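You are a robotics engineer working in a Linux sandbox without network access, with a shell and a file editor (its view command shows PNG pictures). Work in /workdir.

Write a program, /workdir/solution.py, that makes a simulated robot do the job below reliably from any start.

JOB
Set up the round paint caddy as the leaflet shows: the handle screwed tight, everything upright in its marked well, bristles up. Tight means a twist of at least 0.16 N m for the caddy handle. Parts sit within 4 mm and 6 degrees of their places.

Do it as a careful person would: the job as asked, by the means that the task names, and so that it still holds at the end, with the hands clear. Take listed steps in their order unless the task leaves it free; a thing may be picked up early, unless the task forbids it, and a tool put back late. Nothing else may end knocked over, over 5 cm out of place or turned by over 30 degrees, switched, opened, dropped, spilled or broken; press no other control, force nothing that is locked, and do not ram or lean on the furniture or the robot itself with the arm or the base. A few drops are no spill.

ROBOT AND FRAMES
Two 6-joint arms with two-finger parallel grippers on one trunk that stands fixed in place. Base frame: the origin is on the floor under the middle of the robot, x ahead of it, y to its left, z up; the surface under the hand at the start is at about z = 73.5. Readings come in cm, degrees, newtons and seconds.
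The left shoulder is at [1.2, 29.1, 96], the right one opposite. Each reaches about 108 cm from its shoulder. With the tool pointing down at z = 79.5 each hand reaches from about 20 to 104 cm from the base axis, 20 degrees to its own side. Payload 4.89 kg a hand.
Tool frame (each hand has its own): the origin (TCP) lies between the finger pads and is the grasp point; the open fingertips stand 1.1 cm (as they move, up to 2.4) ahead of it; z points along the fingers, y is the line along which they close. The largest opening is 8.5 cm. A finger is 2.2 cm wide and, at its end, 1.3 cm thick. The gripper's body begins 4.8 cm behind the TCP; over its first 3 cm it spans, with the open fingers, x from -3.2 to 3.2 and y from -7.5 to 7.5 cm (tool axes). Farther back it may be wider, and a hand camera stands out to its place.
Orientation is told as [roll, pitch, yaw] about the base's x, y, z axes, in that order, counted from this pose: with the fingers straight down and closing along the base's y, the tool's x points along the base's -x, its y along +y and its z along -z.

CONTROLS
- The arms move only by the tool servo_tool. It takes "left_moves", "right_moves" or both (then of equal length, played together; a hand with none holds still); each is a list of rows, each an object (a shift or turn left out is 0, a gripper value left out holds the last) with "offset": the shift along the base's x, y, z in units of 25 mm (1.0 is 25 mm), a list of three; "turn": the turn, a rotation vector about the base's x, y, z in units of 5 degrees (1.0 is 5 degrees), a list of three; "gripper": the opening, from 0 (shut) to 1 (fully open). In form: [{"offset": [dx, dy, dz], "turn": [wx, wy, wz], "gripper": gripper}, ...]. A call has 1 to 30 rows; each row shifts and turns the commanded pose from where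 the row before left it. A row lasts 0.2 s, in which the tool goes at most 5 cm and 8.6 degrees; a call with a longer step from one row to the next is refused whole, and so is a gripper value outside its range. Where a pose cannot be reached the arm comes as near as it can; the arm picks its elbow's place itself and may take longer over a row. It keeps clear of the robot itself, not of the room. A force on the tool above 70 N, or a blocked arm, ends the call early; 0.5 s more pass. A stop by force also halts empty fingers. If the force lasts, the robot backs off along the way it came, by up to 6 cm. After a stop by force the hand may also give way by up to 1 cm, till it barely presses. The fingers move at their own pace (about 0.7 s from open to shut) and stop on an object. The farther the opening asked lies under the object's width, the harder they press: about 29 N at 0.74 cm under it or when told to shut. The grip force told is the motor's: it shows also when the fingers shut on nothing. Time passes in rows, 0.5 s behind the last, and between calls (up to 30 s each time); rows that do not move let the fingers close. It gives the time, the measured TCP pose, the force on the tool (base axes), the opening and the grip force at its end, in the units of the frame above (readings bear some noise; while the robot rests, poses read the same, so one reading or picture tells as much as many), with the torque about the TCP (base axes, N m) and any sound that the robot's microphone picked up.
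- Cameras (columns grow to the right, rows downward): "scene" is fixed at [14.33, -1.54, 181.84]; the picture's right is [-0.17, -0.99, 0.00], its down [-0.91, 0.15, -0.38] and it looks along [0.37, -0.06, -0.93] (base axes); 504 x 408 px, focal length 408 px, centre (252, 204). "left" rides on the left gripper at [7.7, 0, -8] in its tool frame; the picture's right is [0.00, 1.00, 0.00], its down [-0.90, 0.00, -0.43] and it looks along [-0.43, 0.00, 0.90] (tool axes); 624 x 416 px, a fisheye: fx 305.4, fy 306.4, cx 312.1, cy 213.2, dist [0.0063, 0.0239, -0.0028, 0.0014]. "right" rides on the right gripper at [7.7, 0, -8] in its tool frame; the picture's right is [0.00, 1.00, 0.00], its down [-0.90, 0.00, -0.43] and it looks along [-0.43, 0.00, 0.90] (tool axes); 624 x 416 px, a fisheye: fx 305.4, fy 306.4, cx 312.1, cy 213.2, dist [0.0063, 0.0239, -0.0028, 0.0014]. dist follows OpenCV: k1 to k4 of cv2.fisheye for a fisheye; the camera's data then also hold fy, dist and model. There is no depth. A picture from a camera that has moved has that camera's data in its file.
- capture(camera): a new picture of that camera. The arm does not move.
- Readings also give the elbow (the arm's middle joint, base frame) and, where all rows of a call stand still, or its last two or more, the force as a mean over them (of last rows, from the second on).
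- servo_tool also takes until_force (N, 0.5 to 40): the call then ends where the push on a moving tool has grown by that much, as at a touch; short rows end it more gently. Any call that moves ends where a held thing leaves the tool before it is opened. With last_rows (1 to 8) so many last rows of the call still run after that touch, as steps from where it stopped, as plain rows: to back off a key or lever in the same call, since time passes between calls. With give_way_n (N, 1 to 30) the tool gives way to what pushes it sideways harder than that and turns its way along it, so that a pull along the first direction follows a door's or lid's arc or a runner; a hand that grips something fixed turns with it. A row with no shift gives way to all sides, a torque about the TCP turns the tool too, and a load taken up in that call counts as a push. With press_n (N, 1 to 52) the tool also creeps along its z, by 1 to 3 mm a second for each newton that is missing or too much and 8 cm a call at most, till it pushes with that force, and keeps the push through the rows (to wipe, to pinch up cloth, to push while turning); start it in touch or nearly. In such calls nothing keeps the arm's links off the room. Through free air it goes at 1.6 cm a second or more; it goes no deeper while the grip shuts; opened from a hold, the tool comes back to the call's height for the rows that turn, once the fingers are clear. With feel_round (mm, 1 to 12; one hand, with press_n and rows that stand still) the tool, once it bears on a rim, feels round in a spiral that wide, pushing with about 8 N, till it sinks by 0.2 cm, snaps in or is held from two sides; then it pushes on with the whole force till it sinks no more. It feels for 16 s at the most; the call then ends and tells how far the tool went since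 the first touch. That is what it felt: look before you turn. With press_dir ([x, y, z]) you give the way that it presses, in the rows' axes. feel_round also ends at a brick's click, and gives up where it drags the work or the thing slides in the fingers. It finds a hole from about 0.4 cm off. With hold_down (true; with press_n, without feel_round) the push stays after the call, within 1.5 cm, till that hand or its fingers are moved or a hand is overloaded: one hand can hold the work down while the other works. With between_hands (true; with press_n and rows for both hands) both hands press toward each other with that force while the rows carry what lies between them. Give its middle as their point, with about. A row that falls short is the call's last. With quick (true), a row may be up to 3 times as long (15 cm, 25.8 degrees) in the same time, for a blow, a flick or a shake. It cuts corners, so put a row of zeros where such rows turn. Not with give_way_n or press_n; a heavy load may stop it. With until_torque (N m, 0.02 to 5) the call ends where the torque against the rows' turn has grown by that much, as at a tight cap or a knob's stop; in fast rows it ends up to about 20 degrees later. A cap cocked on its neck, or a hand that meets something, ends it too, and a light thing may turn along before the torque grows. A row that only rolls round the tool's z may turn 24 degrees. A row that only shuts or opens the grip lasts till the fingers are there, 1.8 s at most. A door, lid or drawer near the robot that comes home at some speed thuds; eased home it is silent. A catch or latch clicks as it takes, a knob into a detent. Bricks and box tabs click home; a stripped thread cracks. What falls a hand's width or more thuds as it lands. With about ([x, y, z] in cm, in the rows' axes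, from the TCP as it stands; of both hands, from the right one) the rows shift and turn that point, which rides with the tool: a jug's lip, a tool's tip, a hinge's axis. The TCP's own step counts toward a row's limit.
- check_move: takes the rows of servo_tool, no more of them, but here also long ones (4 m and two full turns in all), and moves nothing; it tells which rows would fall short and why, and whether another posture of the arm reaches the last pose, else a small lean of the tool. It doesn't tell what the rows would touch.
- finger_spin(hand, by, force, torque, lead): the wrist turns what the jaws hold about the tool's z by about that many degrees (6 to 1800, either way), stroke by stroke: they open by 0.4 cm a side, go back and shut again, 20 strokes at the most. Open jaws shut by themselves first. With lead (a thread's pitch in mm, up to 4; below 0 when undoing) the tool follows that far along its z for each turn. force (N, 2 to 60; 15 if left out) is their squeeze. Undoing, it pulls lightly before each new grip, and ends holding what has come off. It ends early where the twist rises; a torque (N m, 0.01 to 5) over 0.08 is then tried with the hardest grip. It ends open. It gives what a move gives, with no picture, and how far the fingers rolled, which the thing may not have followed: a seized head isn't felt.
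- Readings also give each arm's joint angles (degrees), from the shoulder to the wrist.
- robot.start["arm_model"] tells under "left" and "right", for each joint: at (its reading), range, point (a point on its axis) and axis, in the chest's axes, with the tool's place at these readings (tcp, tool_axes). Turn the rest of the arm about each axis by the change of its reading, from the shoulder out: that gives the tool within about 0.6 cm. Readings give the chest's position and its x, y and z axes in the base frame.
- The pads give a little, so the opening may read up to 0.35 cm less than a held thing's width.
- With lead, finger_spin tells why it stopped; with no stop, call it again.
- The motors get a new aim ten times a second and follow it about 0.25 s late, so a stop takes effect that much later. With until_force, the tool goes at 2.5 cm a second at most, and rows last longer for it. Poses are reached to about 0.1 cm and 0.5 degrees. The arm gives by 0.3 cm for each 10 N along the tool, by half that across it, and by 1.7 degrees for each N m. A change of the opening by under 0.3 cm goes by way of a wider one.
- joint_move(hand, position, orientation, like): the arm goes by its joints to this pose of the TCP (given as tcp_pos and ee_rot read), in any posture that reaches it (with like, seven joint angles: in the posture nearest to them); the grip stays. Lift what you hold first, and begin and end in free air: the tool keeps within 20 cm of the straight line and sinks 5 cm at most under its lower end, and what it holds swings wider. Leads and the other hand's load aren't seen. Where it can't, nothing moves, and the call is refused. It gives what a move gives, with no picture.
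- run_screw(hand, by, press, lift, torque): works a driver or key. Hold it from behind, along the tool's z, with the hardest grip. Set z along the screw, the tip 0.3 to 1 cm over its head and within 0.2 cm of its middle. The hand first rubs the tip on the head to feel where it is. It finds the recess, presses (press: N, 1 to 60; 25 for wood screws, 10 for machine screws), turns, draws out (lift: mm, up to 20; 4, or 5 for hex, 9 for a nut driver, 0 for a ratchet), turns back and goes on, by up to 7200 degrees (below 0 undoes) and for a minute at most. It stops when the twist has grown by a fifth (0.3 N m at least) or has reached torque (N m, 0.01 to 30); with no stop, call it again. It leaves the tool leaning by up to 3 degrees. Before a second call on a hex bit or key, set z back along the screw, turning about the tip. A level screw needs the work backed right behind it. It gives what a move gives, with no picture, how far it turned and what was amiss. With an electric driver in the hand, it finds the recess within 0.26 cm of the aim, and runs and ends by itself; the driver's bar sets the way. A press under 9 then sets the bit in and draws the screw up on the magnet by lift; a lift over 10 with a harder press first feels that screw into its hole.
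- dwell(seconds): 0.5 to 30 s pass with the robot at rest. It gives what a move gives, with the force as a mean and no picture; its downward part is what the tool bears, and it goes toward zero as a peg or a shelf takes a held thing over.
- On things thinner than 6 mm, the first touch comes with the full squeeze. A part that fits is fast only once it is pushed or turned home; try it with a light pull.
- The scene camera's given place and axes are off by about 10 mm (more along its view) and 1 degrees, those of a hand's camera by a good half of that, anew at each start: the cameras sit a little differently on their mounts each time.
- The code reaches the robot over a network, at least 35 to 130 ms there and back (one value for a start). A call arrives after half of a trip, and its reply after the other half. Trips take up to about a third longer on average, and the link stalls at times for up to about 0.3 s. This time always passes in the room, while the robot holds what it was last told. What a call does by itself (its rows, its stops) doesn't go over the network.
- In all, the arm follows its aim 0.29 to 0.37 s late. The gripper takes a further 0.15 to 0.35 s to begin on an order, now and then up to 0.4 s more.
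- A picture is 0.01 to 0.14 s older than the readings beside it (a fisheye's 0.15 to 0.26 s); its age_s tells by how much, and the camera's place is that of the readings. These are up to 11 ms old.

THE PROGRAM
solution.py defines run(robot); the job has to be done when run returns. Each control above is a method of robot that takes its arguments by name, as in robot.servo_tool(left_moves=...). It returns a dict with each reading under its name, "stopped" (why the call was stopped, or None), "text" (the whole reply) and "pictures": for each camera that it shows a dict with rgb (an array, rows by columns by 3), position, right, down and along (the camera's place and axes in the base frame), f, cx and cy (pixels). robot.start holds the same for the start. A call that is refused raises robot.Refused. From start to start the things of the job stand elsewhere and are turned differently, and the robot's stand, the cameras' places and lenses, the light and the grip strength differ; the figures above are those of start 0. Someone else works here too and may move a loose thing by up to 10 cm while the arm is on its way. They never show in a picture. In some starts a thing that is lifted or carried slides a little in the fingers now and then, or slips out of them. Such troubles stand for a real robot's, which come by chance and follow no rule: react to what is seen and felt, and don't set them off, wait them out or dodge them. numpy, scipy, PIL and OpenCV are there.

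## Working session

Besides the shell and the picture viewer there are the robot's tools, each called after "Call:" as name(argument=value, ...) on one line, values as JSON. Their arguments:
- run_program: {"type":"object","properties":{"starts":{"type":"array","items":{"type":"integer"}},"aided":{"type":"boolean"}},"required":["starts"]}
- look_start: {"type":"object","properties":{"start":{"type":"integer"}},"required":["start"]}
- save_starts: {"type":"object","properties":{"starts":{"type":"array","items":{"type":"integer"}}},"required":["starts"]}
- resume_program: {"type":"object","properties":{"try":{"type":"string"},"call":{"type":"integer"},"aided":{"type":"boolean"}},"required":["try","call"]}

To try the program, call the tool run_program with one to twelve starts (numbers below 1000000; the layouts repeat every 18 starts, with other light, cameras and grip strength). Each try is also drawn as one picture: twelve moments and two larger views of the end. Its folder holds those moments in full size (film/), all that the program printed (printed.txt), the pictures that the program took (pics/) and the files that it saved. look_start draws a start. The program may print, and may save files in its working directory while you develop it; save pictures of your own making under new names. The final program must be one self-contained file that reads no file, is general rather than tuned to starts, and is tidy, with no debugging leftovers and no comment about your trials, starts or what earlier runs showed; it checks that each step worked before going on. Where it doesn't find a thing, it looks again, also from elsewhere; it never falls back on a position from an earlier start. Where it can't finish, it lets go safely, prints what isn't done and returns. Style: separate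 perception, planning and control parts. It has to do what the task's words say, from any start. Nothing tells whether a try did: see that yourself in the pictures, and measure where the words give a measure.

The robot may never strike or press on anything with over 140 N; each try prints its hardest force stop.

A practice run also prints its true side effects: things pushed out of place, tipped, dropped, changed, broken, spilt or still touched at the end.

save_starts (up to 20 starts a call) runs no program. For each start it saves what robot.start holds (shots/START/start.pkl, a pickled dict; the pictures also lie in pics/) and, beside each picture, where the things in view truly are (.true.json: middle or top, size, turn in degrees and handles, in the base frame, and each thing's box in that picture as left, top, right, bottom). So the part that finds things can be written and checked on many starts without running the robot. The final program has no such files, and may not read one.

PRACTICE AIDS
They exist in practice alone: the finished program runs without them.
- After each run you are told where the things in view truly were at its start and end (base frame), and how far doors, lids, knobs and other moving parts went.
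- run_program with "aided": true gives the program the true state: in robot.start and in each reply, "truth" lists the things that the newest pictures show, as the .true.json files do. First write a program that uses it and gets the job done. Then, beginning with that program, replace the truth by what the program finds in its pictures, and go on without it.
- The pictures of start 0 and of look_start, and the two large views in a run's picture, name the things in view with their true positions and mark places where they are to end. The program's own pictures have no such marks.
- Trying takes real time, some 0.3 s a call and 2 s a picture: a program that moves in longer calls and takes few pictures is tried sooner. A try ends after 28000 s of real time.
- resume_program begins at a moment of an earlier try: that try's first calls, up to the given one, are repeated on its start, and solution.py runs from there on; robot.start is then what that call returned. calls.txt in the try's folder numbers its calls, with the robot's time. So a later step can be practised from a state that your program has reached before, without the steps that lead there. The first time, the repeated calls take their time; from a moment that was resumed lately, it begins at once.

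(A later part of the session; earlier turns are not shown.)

View /workdir/v/a.png

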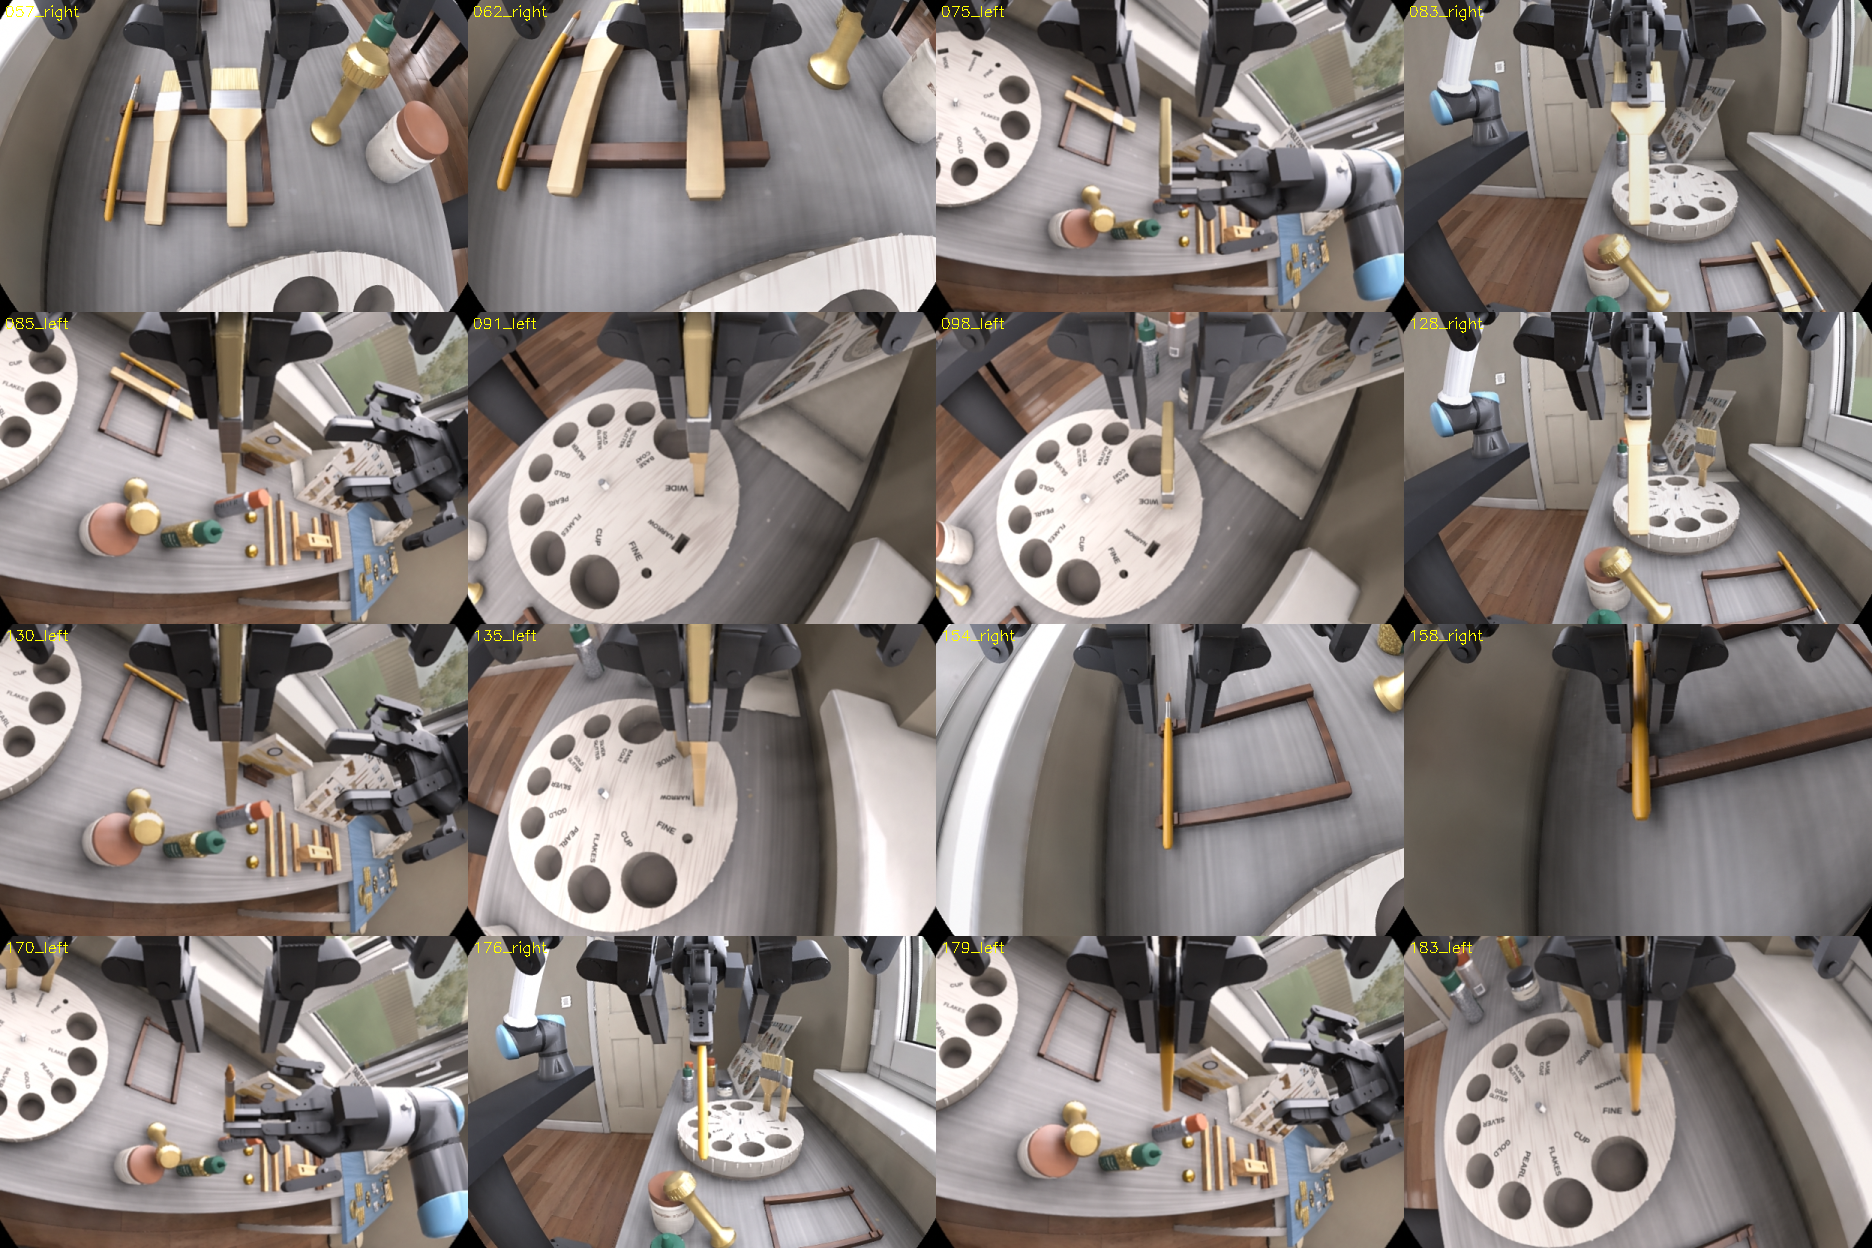

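```bash
cd /workdir && ls -la . src runs && cat src/p0_base.py
```

```text
.:
total 116
drwxr-xr-x  9 agent agent  4096 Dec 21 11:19 .
drwxr-xr-x 22 root  root   4096 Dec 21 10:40 ..
drwxr-xr-x  2 agent agent  4096 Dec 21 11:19 __pycache__
-rw-r--r--  1 agent agent  1012 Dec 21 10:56 ba.pkl
-rw-r--r--  1 agent agent  4174 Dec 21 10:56 ba.py
-rw-r--r--  1 agent agent   984 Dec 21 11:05 dev.py
-rw-r--r--  1 agent agent  2369 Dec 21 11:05 exp1.py
-rw-r--r--  1 agent agent  2210 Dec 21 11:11 exp2.py
-rw-r--r--  1 agent agent  4002 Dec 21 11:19 exp3.py
-rw-r--r--  1 agent agent  1594 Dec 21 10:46 lib0.py
-rw-r--r--  1 agent agent   690 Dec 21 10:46 mont.py
drwxr-xr-x  2 agent agent  4096 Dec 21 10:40 pics
drwxr-xr-x 13 agent agent  4096 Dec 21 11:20 runs
drwxr-xr-x 20 agent agent  4096 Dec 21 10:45 shots
-rw-r--r--  1 agent agent 32126 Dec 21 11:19 solution.py
drwxr-xr-x  2 agent agent  4096 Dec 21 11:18 src
drwxr-xr-x  3 agent agent  4096 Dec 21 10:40 start0
-rw-r--r--  1 agent agent  1011 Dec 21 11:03 t.py
drwxr-xr-x  2 agent agent  4096 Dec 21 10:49 v
-rw-r--r--  1 agent agent  1723 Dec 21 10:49 vz.py

runs:
total 52
drwxr-xr-x 13 agent agent 4096 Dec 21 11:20 .
drwxr-xr-x  9 agent agent 4096 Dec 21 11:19 ..
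drwxr-xr-x  3 agent agent 4096 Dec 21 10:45 002_start1
drwxr-xr-x  4 agent agent 4096 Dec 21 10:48 003_start1
drwxr-xr-x  4 agent agent 4096 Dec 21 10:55 004_start0
drwxr-xr-x  4 agent agent 4096 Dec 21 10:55 004_start1
drwxr-xr-x  4 agent agent 4096 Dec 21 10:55 004_start10
drwxr-xr-x  4 agent agent 4096 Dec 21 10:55 004_start11
drwxr-xr-x  4 agent agent 4096 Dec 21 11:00 005_start1
drwxr-xr-x  4 agent agent 4096 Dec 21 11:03 006_start10
drwxr-xr-x  4 agent agent 4096 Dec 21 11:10 007_start1
drwxr-xr-x  4 agent agent 4096 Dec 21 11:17 008_start1
drwxr-xr-x  4 agent agent 4096 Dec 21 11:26 009_start1

src:
total 44
drwxr-xr-x 2 agent agent 4096 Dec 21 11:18 .
drwxr-xr-x 9 agent agent 4096 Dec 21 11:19 ..
-rw-r--r-- 1 agent agent 9790 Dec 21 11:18 p0_base.py
-rw-r--r-- 1 agent agent 9416 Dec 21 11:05 p1a_views.py
-rw-r--r-- 1 agent agent 4347 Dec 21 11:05 p2a_arm.py
-rw-r--r-- 1 agent agent 3587 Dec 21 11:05 p3a_robot.py
"""Sets up the round paint caddy as its leaflet shows.

Lengths are in cm, angles in degrees, forces in N; places are in the robot's base frame.
Parts of this file: geometry, dimensions, perception, planning, control, the job.
"""
from dataclasses import dataclass, field
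from functools import lru_cache

import cv2
import numpy as np
from scipy import ndimage
from scipy.optimize import least_squares
from scipy.spatial.transform import Rotation


# ======================================================================================
# Geometry
# ======================================================================================

X, Y, Z = np.eye(3)
FINGERS_DOWN = np.diag([-1.0, 1.0, -1.0])
HANDS = ("left", "right")
SIDE = {"left": 1.0, "right": -1.0}
OTHER = {"left": "right", "right": "left"}


class Trouble(Exception):
    """A step did not work."""


def unit(v):
    return v / (np.linalg.norm(v, axis=-1, keepdims=True) + 1e-12)


def heading(angle):
    """The level unit vector(s) at an angle from the x axis."""
    a = np.radians(angle)
    return np.stack([np.cos(a), np.sin(a), np.zeros_like(a)], axis=-1)


def bearing(v):
    return float(np.degrees(np.arctan2(v[1], v[0])))


def wrapped(angle):
    return (angle + 180.0) % 360.0 - 180.0


def angle_between(a, b):
    return float(np.degrees(np.arccos(np.clip(unit(a) @ unit(b), -1.0, 1.0))))


def turn(rotation_vector):
    return Rotation.from_rotvec(rotation_vector, degrees=True).as_matrix()


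def turn_vector(matrix):
    return Rotation.from_matrix(matrix).as_rotvec(degrees=True)


def turn_onto(a, b):
    """The shortest rotation that takes direction a to direction b."""
    return turn(unit(np.cross(a, b)) * angle_between(a, b))


def axes_from(z, y):
    """Axes with this z, and a y as near to the given one as can be."""
    z = unit(z)
    x = unit(np.cross(y, z))
    return np.column_stack([x, np.cross(z, x), z])


def tool_axes(yaw, lean=0.0):
    """Fingers down; with a lean above 0 the wrist leans to the camera's side."""
    return turn(Z * yaw) @ turn(-Y * lean) @ FINGERS_DOWN


class Pose:
    """A place and axes. pose @ pose composes; pose @ points maps points out of the frame."""

    def __init__(self, place=(0.0, 0.0, 0.0), axes=None):
        self.place = np.array(place, float)
        self.axes = np.eye(3) if axes is None else np.array(axes, float)

    x = property(lambda self: self.axes[:, 0])
    y = property(lambda self: self.axes[:, 1])
    z = property(lambda self: self.axes[:, 2])

    def __matmul__(self, other):
        if isinstance(other, Pose):
            return Pose(self @ other.place, self.axes @ other.axes)
        return np.asarray(other, float) @ self.axes.T + self.place

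    def inverse(self):
        return Pose(-self.place @ self.axes, self.axes.T)

    def shifted(self, shift):
        return Pose(self.place + shift, self.axes)

    def at_height(self, z):
        return self.shifted(Z * (z - self.place[2]))


@dataclass
class Solid:
    """A box with these half sizes or, if round, a cylinder along the z of its pose."""
    pose: Pose
    half: tuple
    round: bool = False

    def distance(self, points):
        q = np.abs((points - self.pose.place) @ self.pose.axes)
        if self.round:
            q = np.stack([np.hypot(q[..., 0], q[..., 1]), q[..., 2]], axis=-1) - self.half[1:]
        else:
            q = q - self.half
        return np.linalg.norm(np.maximum(q, 0.0), axis=-1) + np.minimum(q.max(axis=-1), 0.0)

    def surface(self, step):
        """Points on the surface, about a step apart."""
        ticks = [np.linspace(-h, h, int(np.ceil(2 * h / step)) + 1) for h in self.half]
        if self.round:
            ring = heading(np.linspace(0, 360, max(6, int(6.3 * self.half[0] / step)), endpoint=False)) * self.half[0]
            ends = [ring * share + Z * z for share in (0.0, 0.5) for z in (-self.half[2], self.half[2])]
            return self.pose @ np.unique(np.vstack([ring + Z * z for z in ticks[2]] + ends), axis=0)
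        grid = np.stack(np.meshgrid(*ticks), axis=-1).reshape(-1, 3)
        return self.pose @ grid[np.isclose(np.abs(grid), self.half).any(axis=1)]

    def moved(self, pose):
        return Solid(pose @ self.pose, self.half, self.round)


def box(low, high):
    low, high = np.array(low, float), np.array(high, float)
    return Solid(Pose((low + high) / 2), tuple(np.abs(high - low) / 2))


def rod(start, end, radius):
    start, end = np.array(start, float), np.array(end, float)
    along = end - start
    axes = axes_from(along, np.eye(3)[np.argmin(np.abs(along))])
    return Solid(Pose((start + end) / 2, axes), (radius, radius, np.linalg.norm(along) / 2), True)


# ======================================================================================
# Dimensions of the kit, the workplace and the robot
# ======================================================================================

TABLE_Z = 73.5
CADDY_RADIUS, CADDY_HEIGHT, STUD_HEIGHT = 13.2, 4.4, 1.3
CADDY_TOP = TABLE_Z + CADDY_HEIGHT
WELL_CIRCLE = 9.4
WELL_DEPTH = 3.2
SLOT_HALF = (0.44, 0.84)            # along the caddy's radius, and across it
TIGHT_TORQUE = 0.16


@dataclass(frozen=True)
class Part:
    """A part of the kit. Its frame has the origin in its foot and z up along it as it stands."""
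    name: str
    kind: str
    well_angle: float               # where its well lies on the caddy; None for the stud
    well_radius: float              # None for a slot
    sections: tuple                 # (half width, from z, to z), from the foot up

    height = property(lambda self: self.sections[-1][2])
    radius = property(lambda self: max(section[0] for section in self.sections))
    flat = property(lambda self: self.kind == "chip brush")
    is_brush = property(lambda self: self.kind.endswith("brush"))

    def solids(self):
        if self.flat:
            return [box((-BRUSH_HALF_THICK, -r, low), (BRUSH_HALF_THICK, r, high)) for r, low, high in self.sections]
        return [rod(Z * low, Z * high, r) for r, low, high in self.sections]


BRUSH_HALF_THICK = 0.42
METALLIC = ((1.73, 0.0, 7.5), (1.4, 7.7, 10.2))
GLITTER = ((1.73, 0.0, 7.8), (1.38, 8.0, 10.2), (0.4, 10.2, 11.6))
HANDLE = Part("caddy handle", "handle", None, None, ((1.7, 0.0, 0.6), (0.85, 0.6, 9.1), (1.8, 9.1, 11.2)))
VESSELS = (
    Part("mixing beaker", "beaker", 42.0, 2.55, ((2.5, 0.0, 5.6),)),
    Part("flake pot", "pot", 5.0, 2.28, ((2.2, 0.0, 5.1), (2.08, 5.2, 6.6))),
    Part("base coat jar", "jar", 172.0, 2.88, ((2.8, 0.0, 5.8), (2.72, 5.9, 7.4))),
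    Part("gold glitter", "glitter", 239.0, 1.81, GLITTER),
    Part("silver glitter", "glitter", 208.0, 1.81, GLITTER),
    Part("pearl metallic", "metallic", 332.0, 1.81, METALLIC),
    Part("gold metallic", "metallic", 301.0, 1.81, METALLIC),
    Part("silver metallic", "metallic", 270.0, 1.81, METALLIC),
)
BRUSHES = (
    Part("wide brush", "chip brush", 133.0, None, ((0.8, 0.0, 7.4), (1.7, 7.4, 8.6), (2.55, 8.6, 16.8))),
    Part("narrow brush", "chip brush", 99.0, None, ((0.8, 0.0, 7.4), (1.05, 7.4, 8.6), (1.3, 8.6, 16.8))),
    Part("fine brush", "round brush", 74.0, 0.45, ((0.4, 0.0, 16.8),)),
)
STANDING_PARTS = (HANDLE,) + VESSELS
PARTS = STANDING_PARTS + BRUSHES    # in the order of the leaflet's steps


def seat_of(part):
    """The pose in which a part sits, in the caddy's frame (origin in the middle of its top)."""
    if part is HANDLE:
        return Pose()
    return Pose(heading(part.well_angle) * WELL_CIRCLE - Z * WELL_DEPTH, turn(Z * part.well_angle))


def furniture(corner):
    """The fixed surroundings, given the table's front left corner."""
    lean = turn(Y * 30.0)
    leaflet = Solid(Pose(np.array([23.1, -23.6, 0.0]) + lean @ (1.0, 0.0, 15.5), lean), (1.0, 22.5, 15.5))
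    return [solid.moved(corner) for solid in (
        box((0.0, 0.0, -4.0), (46.0, -200.0, 0.0)),                 # table
        box((45.5, 30.0, 0.0), (60.0, -200.0, 120.0)),              # wall
        box((38.7, -43.0, 11.6), (50.0, -200.0, 14.5)),             # window sill
        leaflet,
        box((28.1, -104.6, 0.0), (30.1, -120.2, 12.0)),             # framed picture
        box((25.4, -108.2, 0.0), (32.8, -116.6, 3.2)),              # its holder
        box((5.0, -109.0, 0.0), (24.0, -135.0, 2.0)),               # easel parts
        box((23.0, -124.0, 0.0), (46.0, -175.0, 27.0)),             # easel leaflet
    )]


FULL_OPENING = 8.5
CAMERA_IN_TOOL = Pose((7.7, 0.0, -8.0), axes_from(np.array([-0.43, 0.0, 0.9]), np.array([-0.9, 0.0, -0.43])))
BASE_AXIS = np.array([6.0, 42.0, 96.0])     # of the left arm, at the shoulder's height
UPPER_ARM, FOREARM, WRIST_OFFSET, WRIST_LINK, TOOL_LENGTH = 42.5, 39.2, 13.4, 10.0, 24.2


def fingertip_reach(opening):
    """How far the fingertips stand ahead of the TCP; they advance as the hand shuts."""
    return 1.1 + 0.94 * (np.sqrt(5.715 ** 2 - (opening / 2 - 0.5) ** 2) - 4.31)


def finger_solids(opening):
    tip, inner = fingertip_reach(opening), opening / 2
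    return [solid for s in (-1, 1) for solid in (
        box((-1.1, s * inner, tip - 3.8), (1.1, s * (inner + 1.35), tip)),
        box((-1.4, s * inner, tip - 6.0), (1.4, s * (inner + 2.0), tip - 3.0)),
        box((-1.95, s * 0.9, -6.5), (1.95, s * (inner + 1.0), tip - 4.6)),
        box((-1.4, s * inner, -6.5), (1.4, s * (inner + 3.2), tip - 4.4)))]


def hand_solids(opening):
    """The gripper with its camera, in the tool's frame."""
    knuckles = max(6.4, opening / 2 + 3.3)
    return finger_solids(opening) + [
        box((-3.2, -3.7, -7.8), (3.2, 3.7, -4.8)),
        box((-1.6, -knuckles, -9.6), (1.6, knuckles, -4.8)),
        rod(-7.8 * Z, -TOOL_LENGTH * Z, 4.2),
        box((3.0, -1.2, -13.5), (8.0, 1.2, -9.5)),
        box((-2.3, -2.3, -3.6), (2.3, 2.3, 0.2)).moved(CAMERA_IN_TOOL)]
```

```bash
cd /workdir && cat src/p1a_views.py src/p2a_arm.py
```

```text
# ======================================================================================
# Perception: pictures
# ======================================================================================

class View:
    """A hand camera's picture. `mount` is the hand's shared estimate of how its camera really sits."""

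    def __init__(self, picture, hand, tool, opening, mount):
        self.hand, self.tool, self.opening, self.mount = hand, tool, opening, mount
        self.rgb = np.asarray(picture["rgb"])
        self.nominal = Pose(picture["position"], np.column_stack([picture[k] for k in ("right", "down", "along")]))
        self.focal = np.array([picture["f"], picture["fy"]])
        self.centre = np.array([picture["cx"], picture["cy"]])
        self.distortion = np.asarray(picture["dist"])
        self.clear = self.unblocked()
        self.gain = np.full(3, 1.0 / max(np.median(self.rgb[self.clear]), 1.0), np.float32)

    def camera(self, mount=None):
        mount = self.mount if mount is None else mount
        return self.nominal @ Pose(mount[:3], turn(mount[3:6]))

    def project(self, points, mount=None):
        """The pixels (column, row) at which points are seen."""
        camera = self.camera(mount)
        q = (np.asarray(points) - camera.place) @ camera.axes
        off_axis = np.hypot(q[..., 0], q[..., 1]) + 1e-9
        angle = np.minimum(np.arctan2(off_axis, q[..., 2]), 1.5)
        radius = angle * np.polyval(np.r_[self.distortion[::-1], 1.0], angle ** 2)
        return self.centre + self.focal * q[..., :2] * (radius / off_axis)[..., None]

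    def unblocked(self):
        """The pixels that show the room, not the fingers or the lens's dark corners."""
        rows, columns = np.indices(self.rgb.shape[:2])
        clear = (np.hypot(columns - self.centre[0], rows - self.centre[1]) < 335).astype(np.uint8)
        for solid in finger_solids(self.opening):
            pixels = self.project(self.tool @ solid.surface(1.0))
            cv2.fillConvexPoly(clear, cv2.convexHull(pixels.astype(np.int32)), 0)
        return cv2.erode(clear, np.ones((7, 7), np.uint8), borderValue=0) > 0

    def read(self, image, pixels):
        """An image's values at pixels, given in an array of any shape."""
        flat = pixels.reshape(-1, 2).astype(np.float32)
        block = np.pad(flat, ((0, -len(flat) % 256), (0, 0))).reshape(-1, 256, 2)
        values = cv2.remap(image.astype(np.float32), block, None, cv2.INTER_LINEAR)
        return values.reshape((-1,) + image.shape[2:])[:len(flat)].reshape(pixels.shape[:-1] + image.shape[2:])

    def shows(self, pixels):
        return self.read(self.clear, pixels) > 0.99

    def colours(self, pixels):
        """Colours on a scale on which the table top is (1, 1, 1)."""
        return self.read(self.rgb, pixels) * self.gain


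def level_grid(low, high, step, z):
    """Points of a level plane, indexed by x and y."""
    xs, ys = np.meshgrid(np.arange(low[0], high[0], step), np.arange(low[1], high[1], step), indexing="ij")
    return np.stack([xs, ys, np.full_like(xs, z)], axis=-1)


def pixel_normals(view, points, outward, tangents):
    """The pixels of points on an outline, and the outline's outward normals in the picture."""
    pixels = view.project(points)
    along = view.project(points + 0.01 * tangents) - pixels
    normals = unit(np.stack([along[:, 1], -along[:, 0]], axis=-1))
    flip = np.sign(((view.project(points + 0.01 * outward) - pixels) * normals).sum(axis=1))
    return pixels, normals * flip[:, None]


def find_edges(view, pixels, normals, reach, rise):
    """Looks along the normals for the strongest edges. `rise` turns colour profiles and their slopes
    into edge strengths. Gives the edges' pixels and strengths (0 where there is none to see)."""
    steps = np.arange(-reach - 2.0, reach + 2.01, 0.25)
    path = pixels[:, None] + steps[None, :, None] * normals[:, None]
    profiles = view.colours(path)
    slopes = 4.0 * ndimage.gaussian_filter1d(profiles, 3.0, axis=1, order=1)
    strength = rise(profiles, slopes) * view.shows(path)
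    best = 8 + np.argmax(strength[:, 8:-8], axis=1)
    before, peak, after = (strength[np.arange(len(best)), best + k] for k in (-1, 0, 1))
    is_peak = (peak >= before) & (peak >= after) & (before > 0) & (after > 0)
    fraction = np.clip(0.5 * (before - after) / np.minimum(before - 2 * peak + after, -1e-9), -0.5, 0.5)
    return pixels + normals * (steps[best] + 0.25 * fraction)[:, None], peak * is_peak


# ======================================================================================
# Perception: the caddy, and the cameras' mounts
# ======================================================================================

def caddy_pose(x, y, yaw, z=CADDY_TOP):
    return Pose((x, y, z), turn(Z * yaw))


def caddy_outline(wells):
    """Points on the caddy's rim and on the rims of these parts' wells, with normals into the wood."""
    ring = heading(np.arange(0, 360, 6.0))
    points, normals = [ring * CADDY_RADIUS], [-ring]
    for part in wells:
        mouth = seat_of(part).at_height(0.0)
        if part.well_radius:
            out = ring[::5 if part.is_brush else 2]
            rim = out * part.well_radius
        else:
            sides = [(X, 0.7 * k * SLOT_HALF[1] * Y + SLOT_HALF[0] * X) for k in np.linspace(-1, 1, 5)]
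            sides += [(Y, 0.3 * k * SLOT_HALF[0] * X + SLOT_HALF[1] * Y) for k in (-1, 0, 1)]
            out, rim = (np.vstack([column, -column]) for column in np.transpose(sides, (1, 0, 2)))
        points.append(mouth @ rim)
        normals.append(out @ mouth.axes.T)
    return np.vstack(points), np.vstack(normals)


def spot_caddy(views, low, high):
    """The caddy's rough pose: its pattern of dark wells in a pale disc is sought in all turns.
    Gives the pose and the match (up to 1)."""
    step, margin = 0.4, 14.4
    grid = level_grid(np.subtract(low, margin), np.add(high, margin), step, CADDY_TOP)
    local = level_grid((-margin, -margin), (margin + 0.1, margin + 0.1), step, 0.0)
    best = (-1.0, None)
    for view in views:
        pixels = view.project(grid)
        grey, seen = view.colours(pixels).mean(axis=-1), view.shows(pixels)
        grey = np.where(seen, grey, np.percentile(grey[seen], 70) if seen.any() else 0.0).astype(np.float32)
        detail = grey - cv2.GaussianBlur(grey, (0, 0), 8.0)
        for yaw in range(0, 360, 5):
            pattern = (np.linalg.norm(local, axis=-1) < CADDY_RADIUS) * 0.5 + 0.5
            for part in VESSELS:
                mouth = heading(part.well_angle + yaw) * WELL_CIRCLE
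                pattern[np.linalg.norm(local - mouth, axis=-1) < part.well_radius] = 0.1
            pattern = (pattern - cv2.GaussianBlur(pattern, (0, 0), 8.0)).astype(np.float32)
            match = cv2.matchTemplate(detail, pattern, cv2.TM_CCOEFF_NORMED)
            i, j = np.unravel_index(np.argmax(match), match.shape)
            if match[i, j] > best[0]:
                best = (float(match[i, j]), caddy_pose(*(grid[i, j, :2] + margin), yaw))
    return best[1], best[0]


def fit_caddy(views, caddy, wells=PARTS[1:], calibrate=(), reaches=(8, 4, 2, 2), blockers=()):
    """Fits the caddy's outline to the pictures, and with it the mounts of the hands in `calibrate`.
    Gives the pose and the share of the outline in sight that fits to a pixel."""
    outline, into_wood = caddy_outline(wells)
    mounts = {view.hand: view.mount for view in views}
    start = np.r_[caddy.place[:2], bearing(caddy.x)]
    values = np.concatenate([start] + [mounts[hand] for hand in calibrate])
    prior = np.r_[0.01, 0.01, 0.01, np.full(len(values) - 3, 0.3)]
    origin = np.r_[start, np.zeros(len(values) - 3)]

    def mount_of(view, v):
        return v[3 + 6 * calibrate.index(view.hand):][:6] if view.hand in calibrate else view.mount

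    def misfit(v):
        points = caddy_pose(*v[:3]) @ outline
        return np.concatenate([((view.project(points[used], mount_of(view, v)) - edges) * normals).sum(axis=1)
                               for view, used, edges, normals in found] + [(v - origin) * prior])

    for reach in reaches:
        pose, found, in_sight = caddy_pose(*values[:3]), [], 0
        points, outward = pose @ outline, into_wood @ pose.axes.T
        for view in views:
            pixels, normals = pixel_normals(view, points, outward, np.cross(Z, outward))
            edges, strength = find_edges(view, pixels, normals, reach, lambda _, slopes: slopes.mean(axis=-1))
            visible = view.shows(pixels) & ~hidden(view, points, blockers)
            used = visible & (strength > 0.06)
            found.append((view, used, edges[used], normals[used]))
            in_sight += visible.sum()
        values = least_squares(misfit, values, loss="cauchy", f_scale=0.2 * reach, max_nfev=12).x
        for index, hand in enumerate(calibrate):
            mounts[hand][:] = values[3 + 6 * index:][:6]
    fitting = (np.abs(misfit(values)[:-len(values)]) < 1.0).sum()
    return caddy_pose(*values[:3]), fitting / max(in_sight, 60)


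def hidden(view, points, blockers):
    """Which points the camera sees only through, or close past, one of the solids."""
    sight = unit(view.camera().place - points)[:, None] * np.arange(0.5, 20.0, 0.7)[:, None] + points[:, None]
    result = np.zeros(len(points), bool)
    for solid in blockers:
        result |= solid.distance(sight).min(axis=1) < 0.35
    return result


# ======================================================================================
# Planning: what the arms reach, and what they would touch
# ======================================================================================

@dataclass
class Posture:
    """An arm with its elbow up: its joints' places, from the shoulder to the wrist."""
    chain: list
    stretch: float                  # from the shoulder to the forearm's end
    roll: float                     # the last joint
    bend: float                     # the last but one, 0 with the tool square to the elbow's axis

    @property
    def usable(self):
        return 26.0 < self.stretch < 81.0 and abs(self.roll) < 166.0 and abs(self.bend) < 68.0


def posture(hand, tool):
    side = SIDE[hand]
    base = BASE_AXIS * (1.0, side, 1.0)
    wrist = tool.place - TOOL_LENGTH * tool.z
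    span = max(np.linalg.norm((wrist - base)[:2]), WRIST_OFFSET + 0.1)
    ahead = heading(bearing(wrist - base) + side * np.degrees(np.arcsin(WRIST_OFFSET / span)))
    across = np.cross(Z, ahead)
    link = unit(np.cross(tool.z, across))
    inward = -side * WRIST_OFFSET * across
    forearm_end = wrist - WRIST_LINK * link - inward
    stretch = float(np.linalg.norm(forearm_end - base))
    cosine = (stretch ** 2 + UPPER_ARM ** 2 - FOREARM ** 2) / (2 * stretch * UPPER_ARM)
    elbow = base + UPPER_ARM * turn(-across * np.degrees(np.arccos(np.clip(cosine, -1, 1)))) @ unit(forearm_end - base)
    roll = np.degrees(np.arctan2(np.cross(link, tool.x) @ tool.z, -link @ tool.x))
    return Posture([base + inward, elbow + inward, elbow, forearm_end, forearm_end + inward, wrist],
                   stretch, float(roll), float(np.degrees(np.arcsin(np.clip(tool.z @ across, -1, 1)))))


LINK_RADII = (6.5, 6.5, 5.0, 5.0, 5.0)


def arm_solids(hand, tool, opening):
    """A whole arm as an obstacle."""
    chain = posture(hand, tool).chain
    links = [rod(a - 5.0 * unit(b - a), b + 5.0 * unit(b - a), r) for a, b, r in zip(chain, chain[1:], LINK_RADII)]
    return links + [solid.moved(tool) for solid in hand_solids(opening)]


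@lru_cache(maxsize=None)
def hand_points(opening):
    return np.vstack([solid.surface(0.7 if index < 8 else 1.5) for index, solid in enumerate(hand_solids(opening))])


def gap(points, obstacles, enough=4.0):
    """The least distance between points and obstacles, counted up to `enough`."""
    middle = (points.min(axis=0) + points.max(axis=0)) / 2
    extent = np.linalg.norm(points - middle, axis=1).max()
    least = enough
    for solid in obstacles:
        if solid.distance(middle) < extent + least:
            least = min(least, solid.distance(points).min())
    return float(least)


def clearance(hand, tools, opening, obstacles, load=None, enough=4.0):
    """The least room that the arm, the hand and its load (points in the tool's frame) have at these poses."""
    local = hand_points(round(opening, 1))
    if load is not None:
        local = np.vstack([local, load])
    least = enough
    for tool in tools:
        chain = np.array(posture(hand, tool).chain[2:])
        spine = np.vstack([np.linspace(a, b, 8) for a, b in zip(chain, chain[1:])])
        least = min(least, gap(tool @ local, obstacles, least), gap(spine, obstacles, least + 6.0) - 6.0)
    return least


def sweep(hand, start, end, shares=None):
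    """Poses on the straight way between two, with the wrist rolling the way that its joint allows."""
    swing = turn_vector(turn_onto(start.z, end.z))
    twist = turn_vector(start.axes.T @ turn(-swing) @ end.axes)[2]
    wanted = posture(hand, start).roll - posture(hand, end).roll
    twist = wanted + wrapped(twist - wanted)
    if shares is None:
        steps = max(np.linalg.norm(end.place - start.place) / 2.5, np.hypot(np.linalg.norm(swing), twist) / 12.0)
        shares = np.linspace(0.0, 1.0, int(steps) + 2)[1:]
    return [Pose(start.place + s * (end.place - start.place), turn(swing * s) @ start.axes @ turn(Z * twist * s))
            for s in shares]


def reachable(hand, tools):
    return all(posture(hand, tool).usable for tool in tools)


def camera_pose(place, yaw, dip):
    """The tool pose that puts the hand's camera at a place, looking `dip` degrees under the horizon."""
    axes = tool_axes(yaw, 64.5 - dip)
    return Pose(np.array(place) - axes @ CAMERA_IN_TOOL.place, axes)
```

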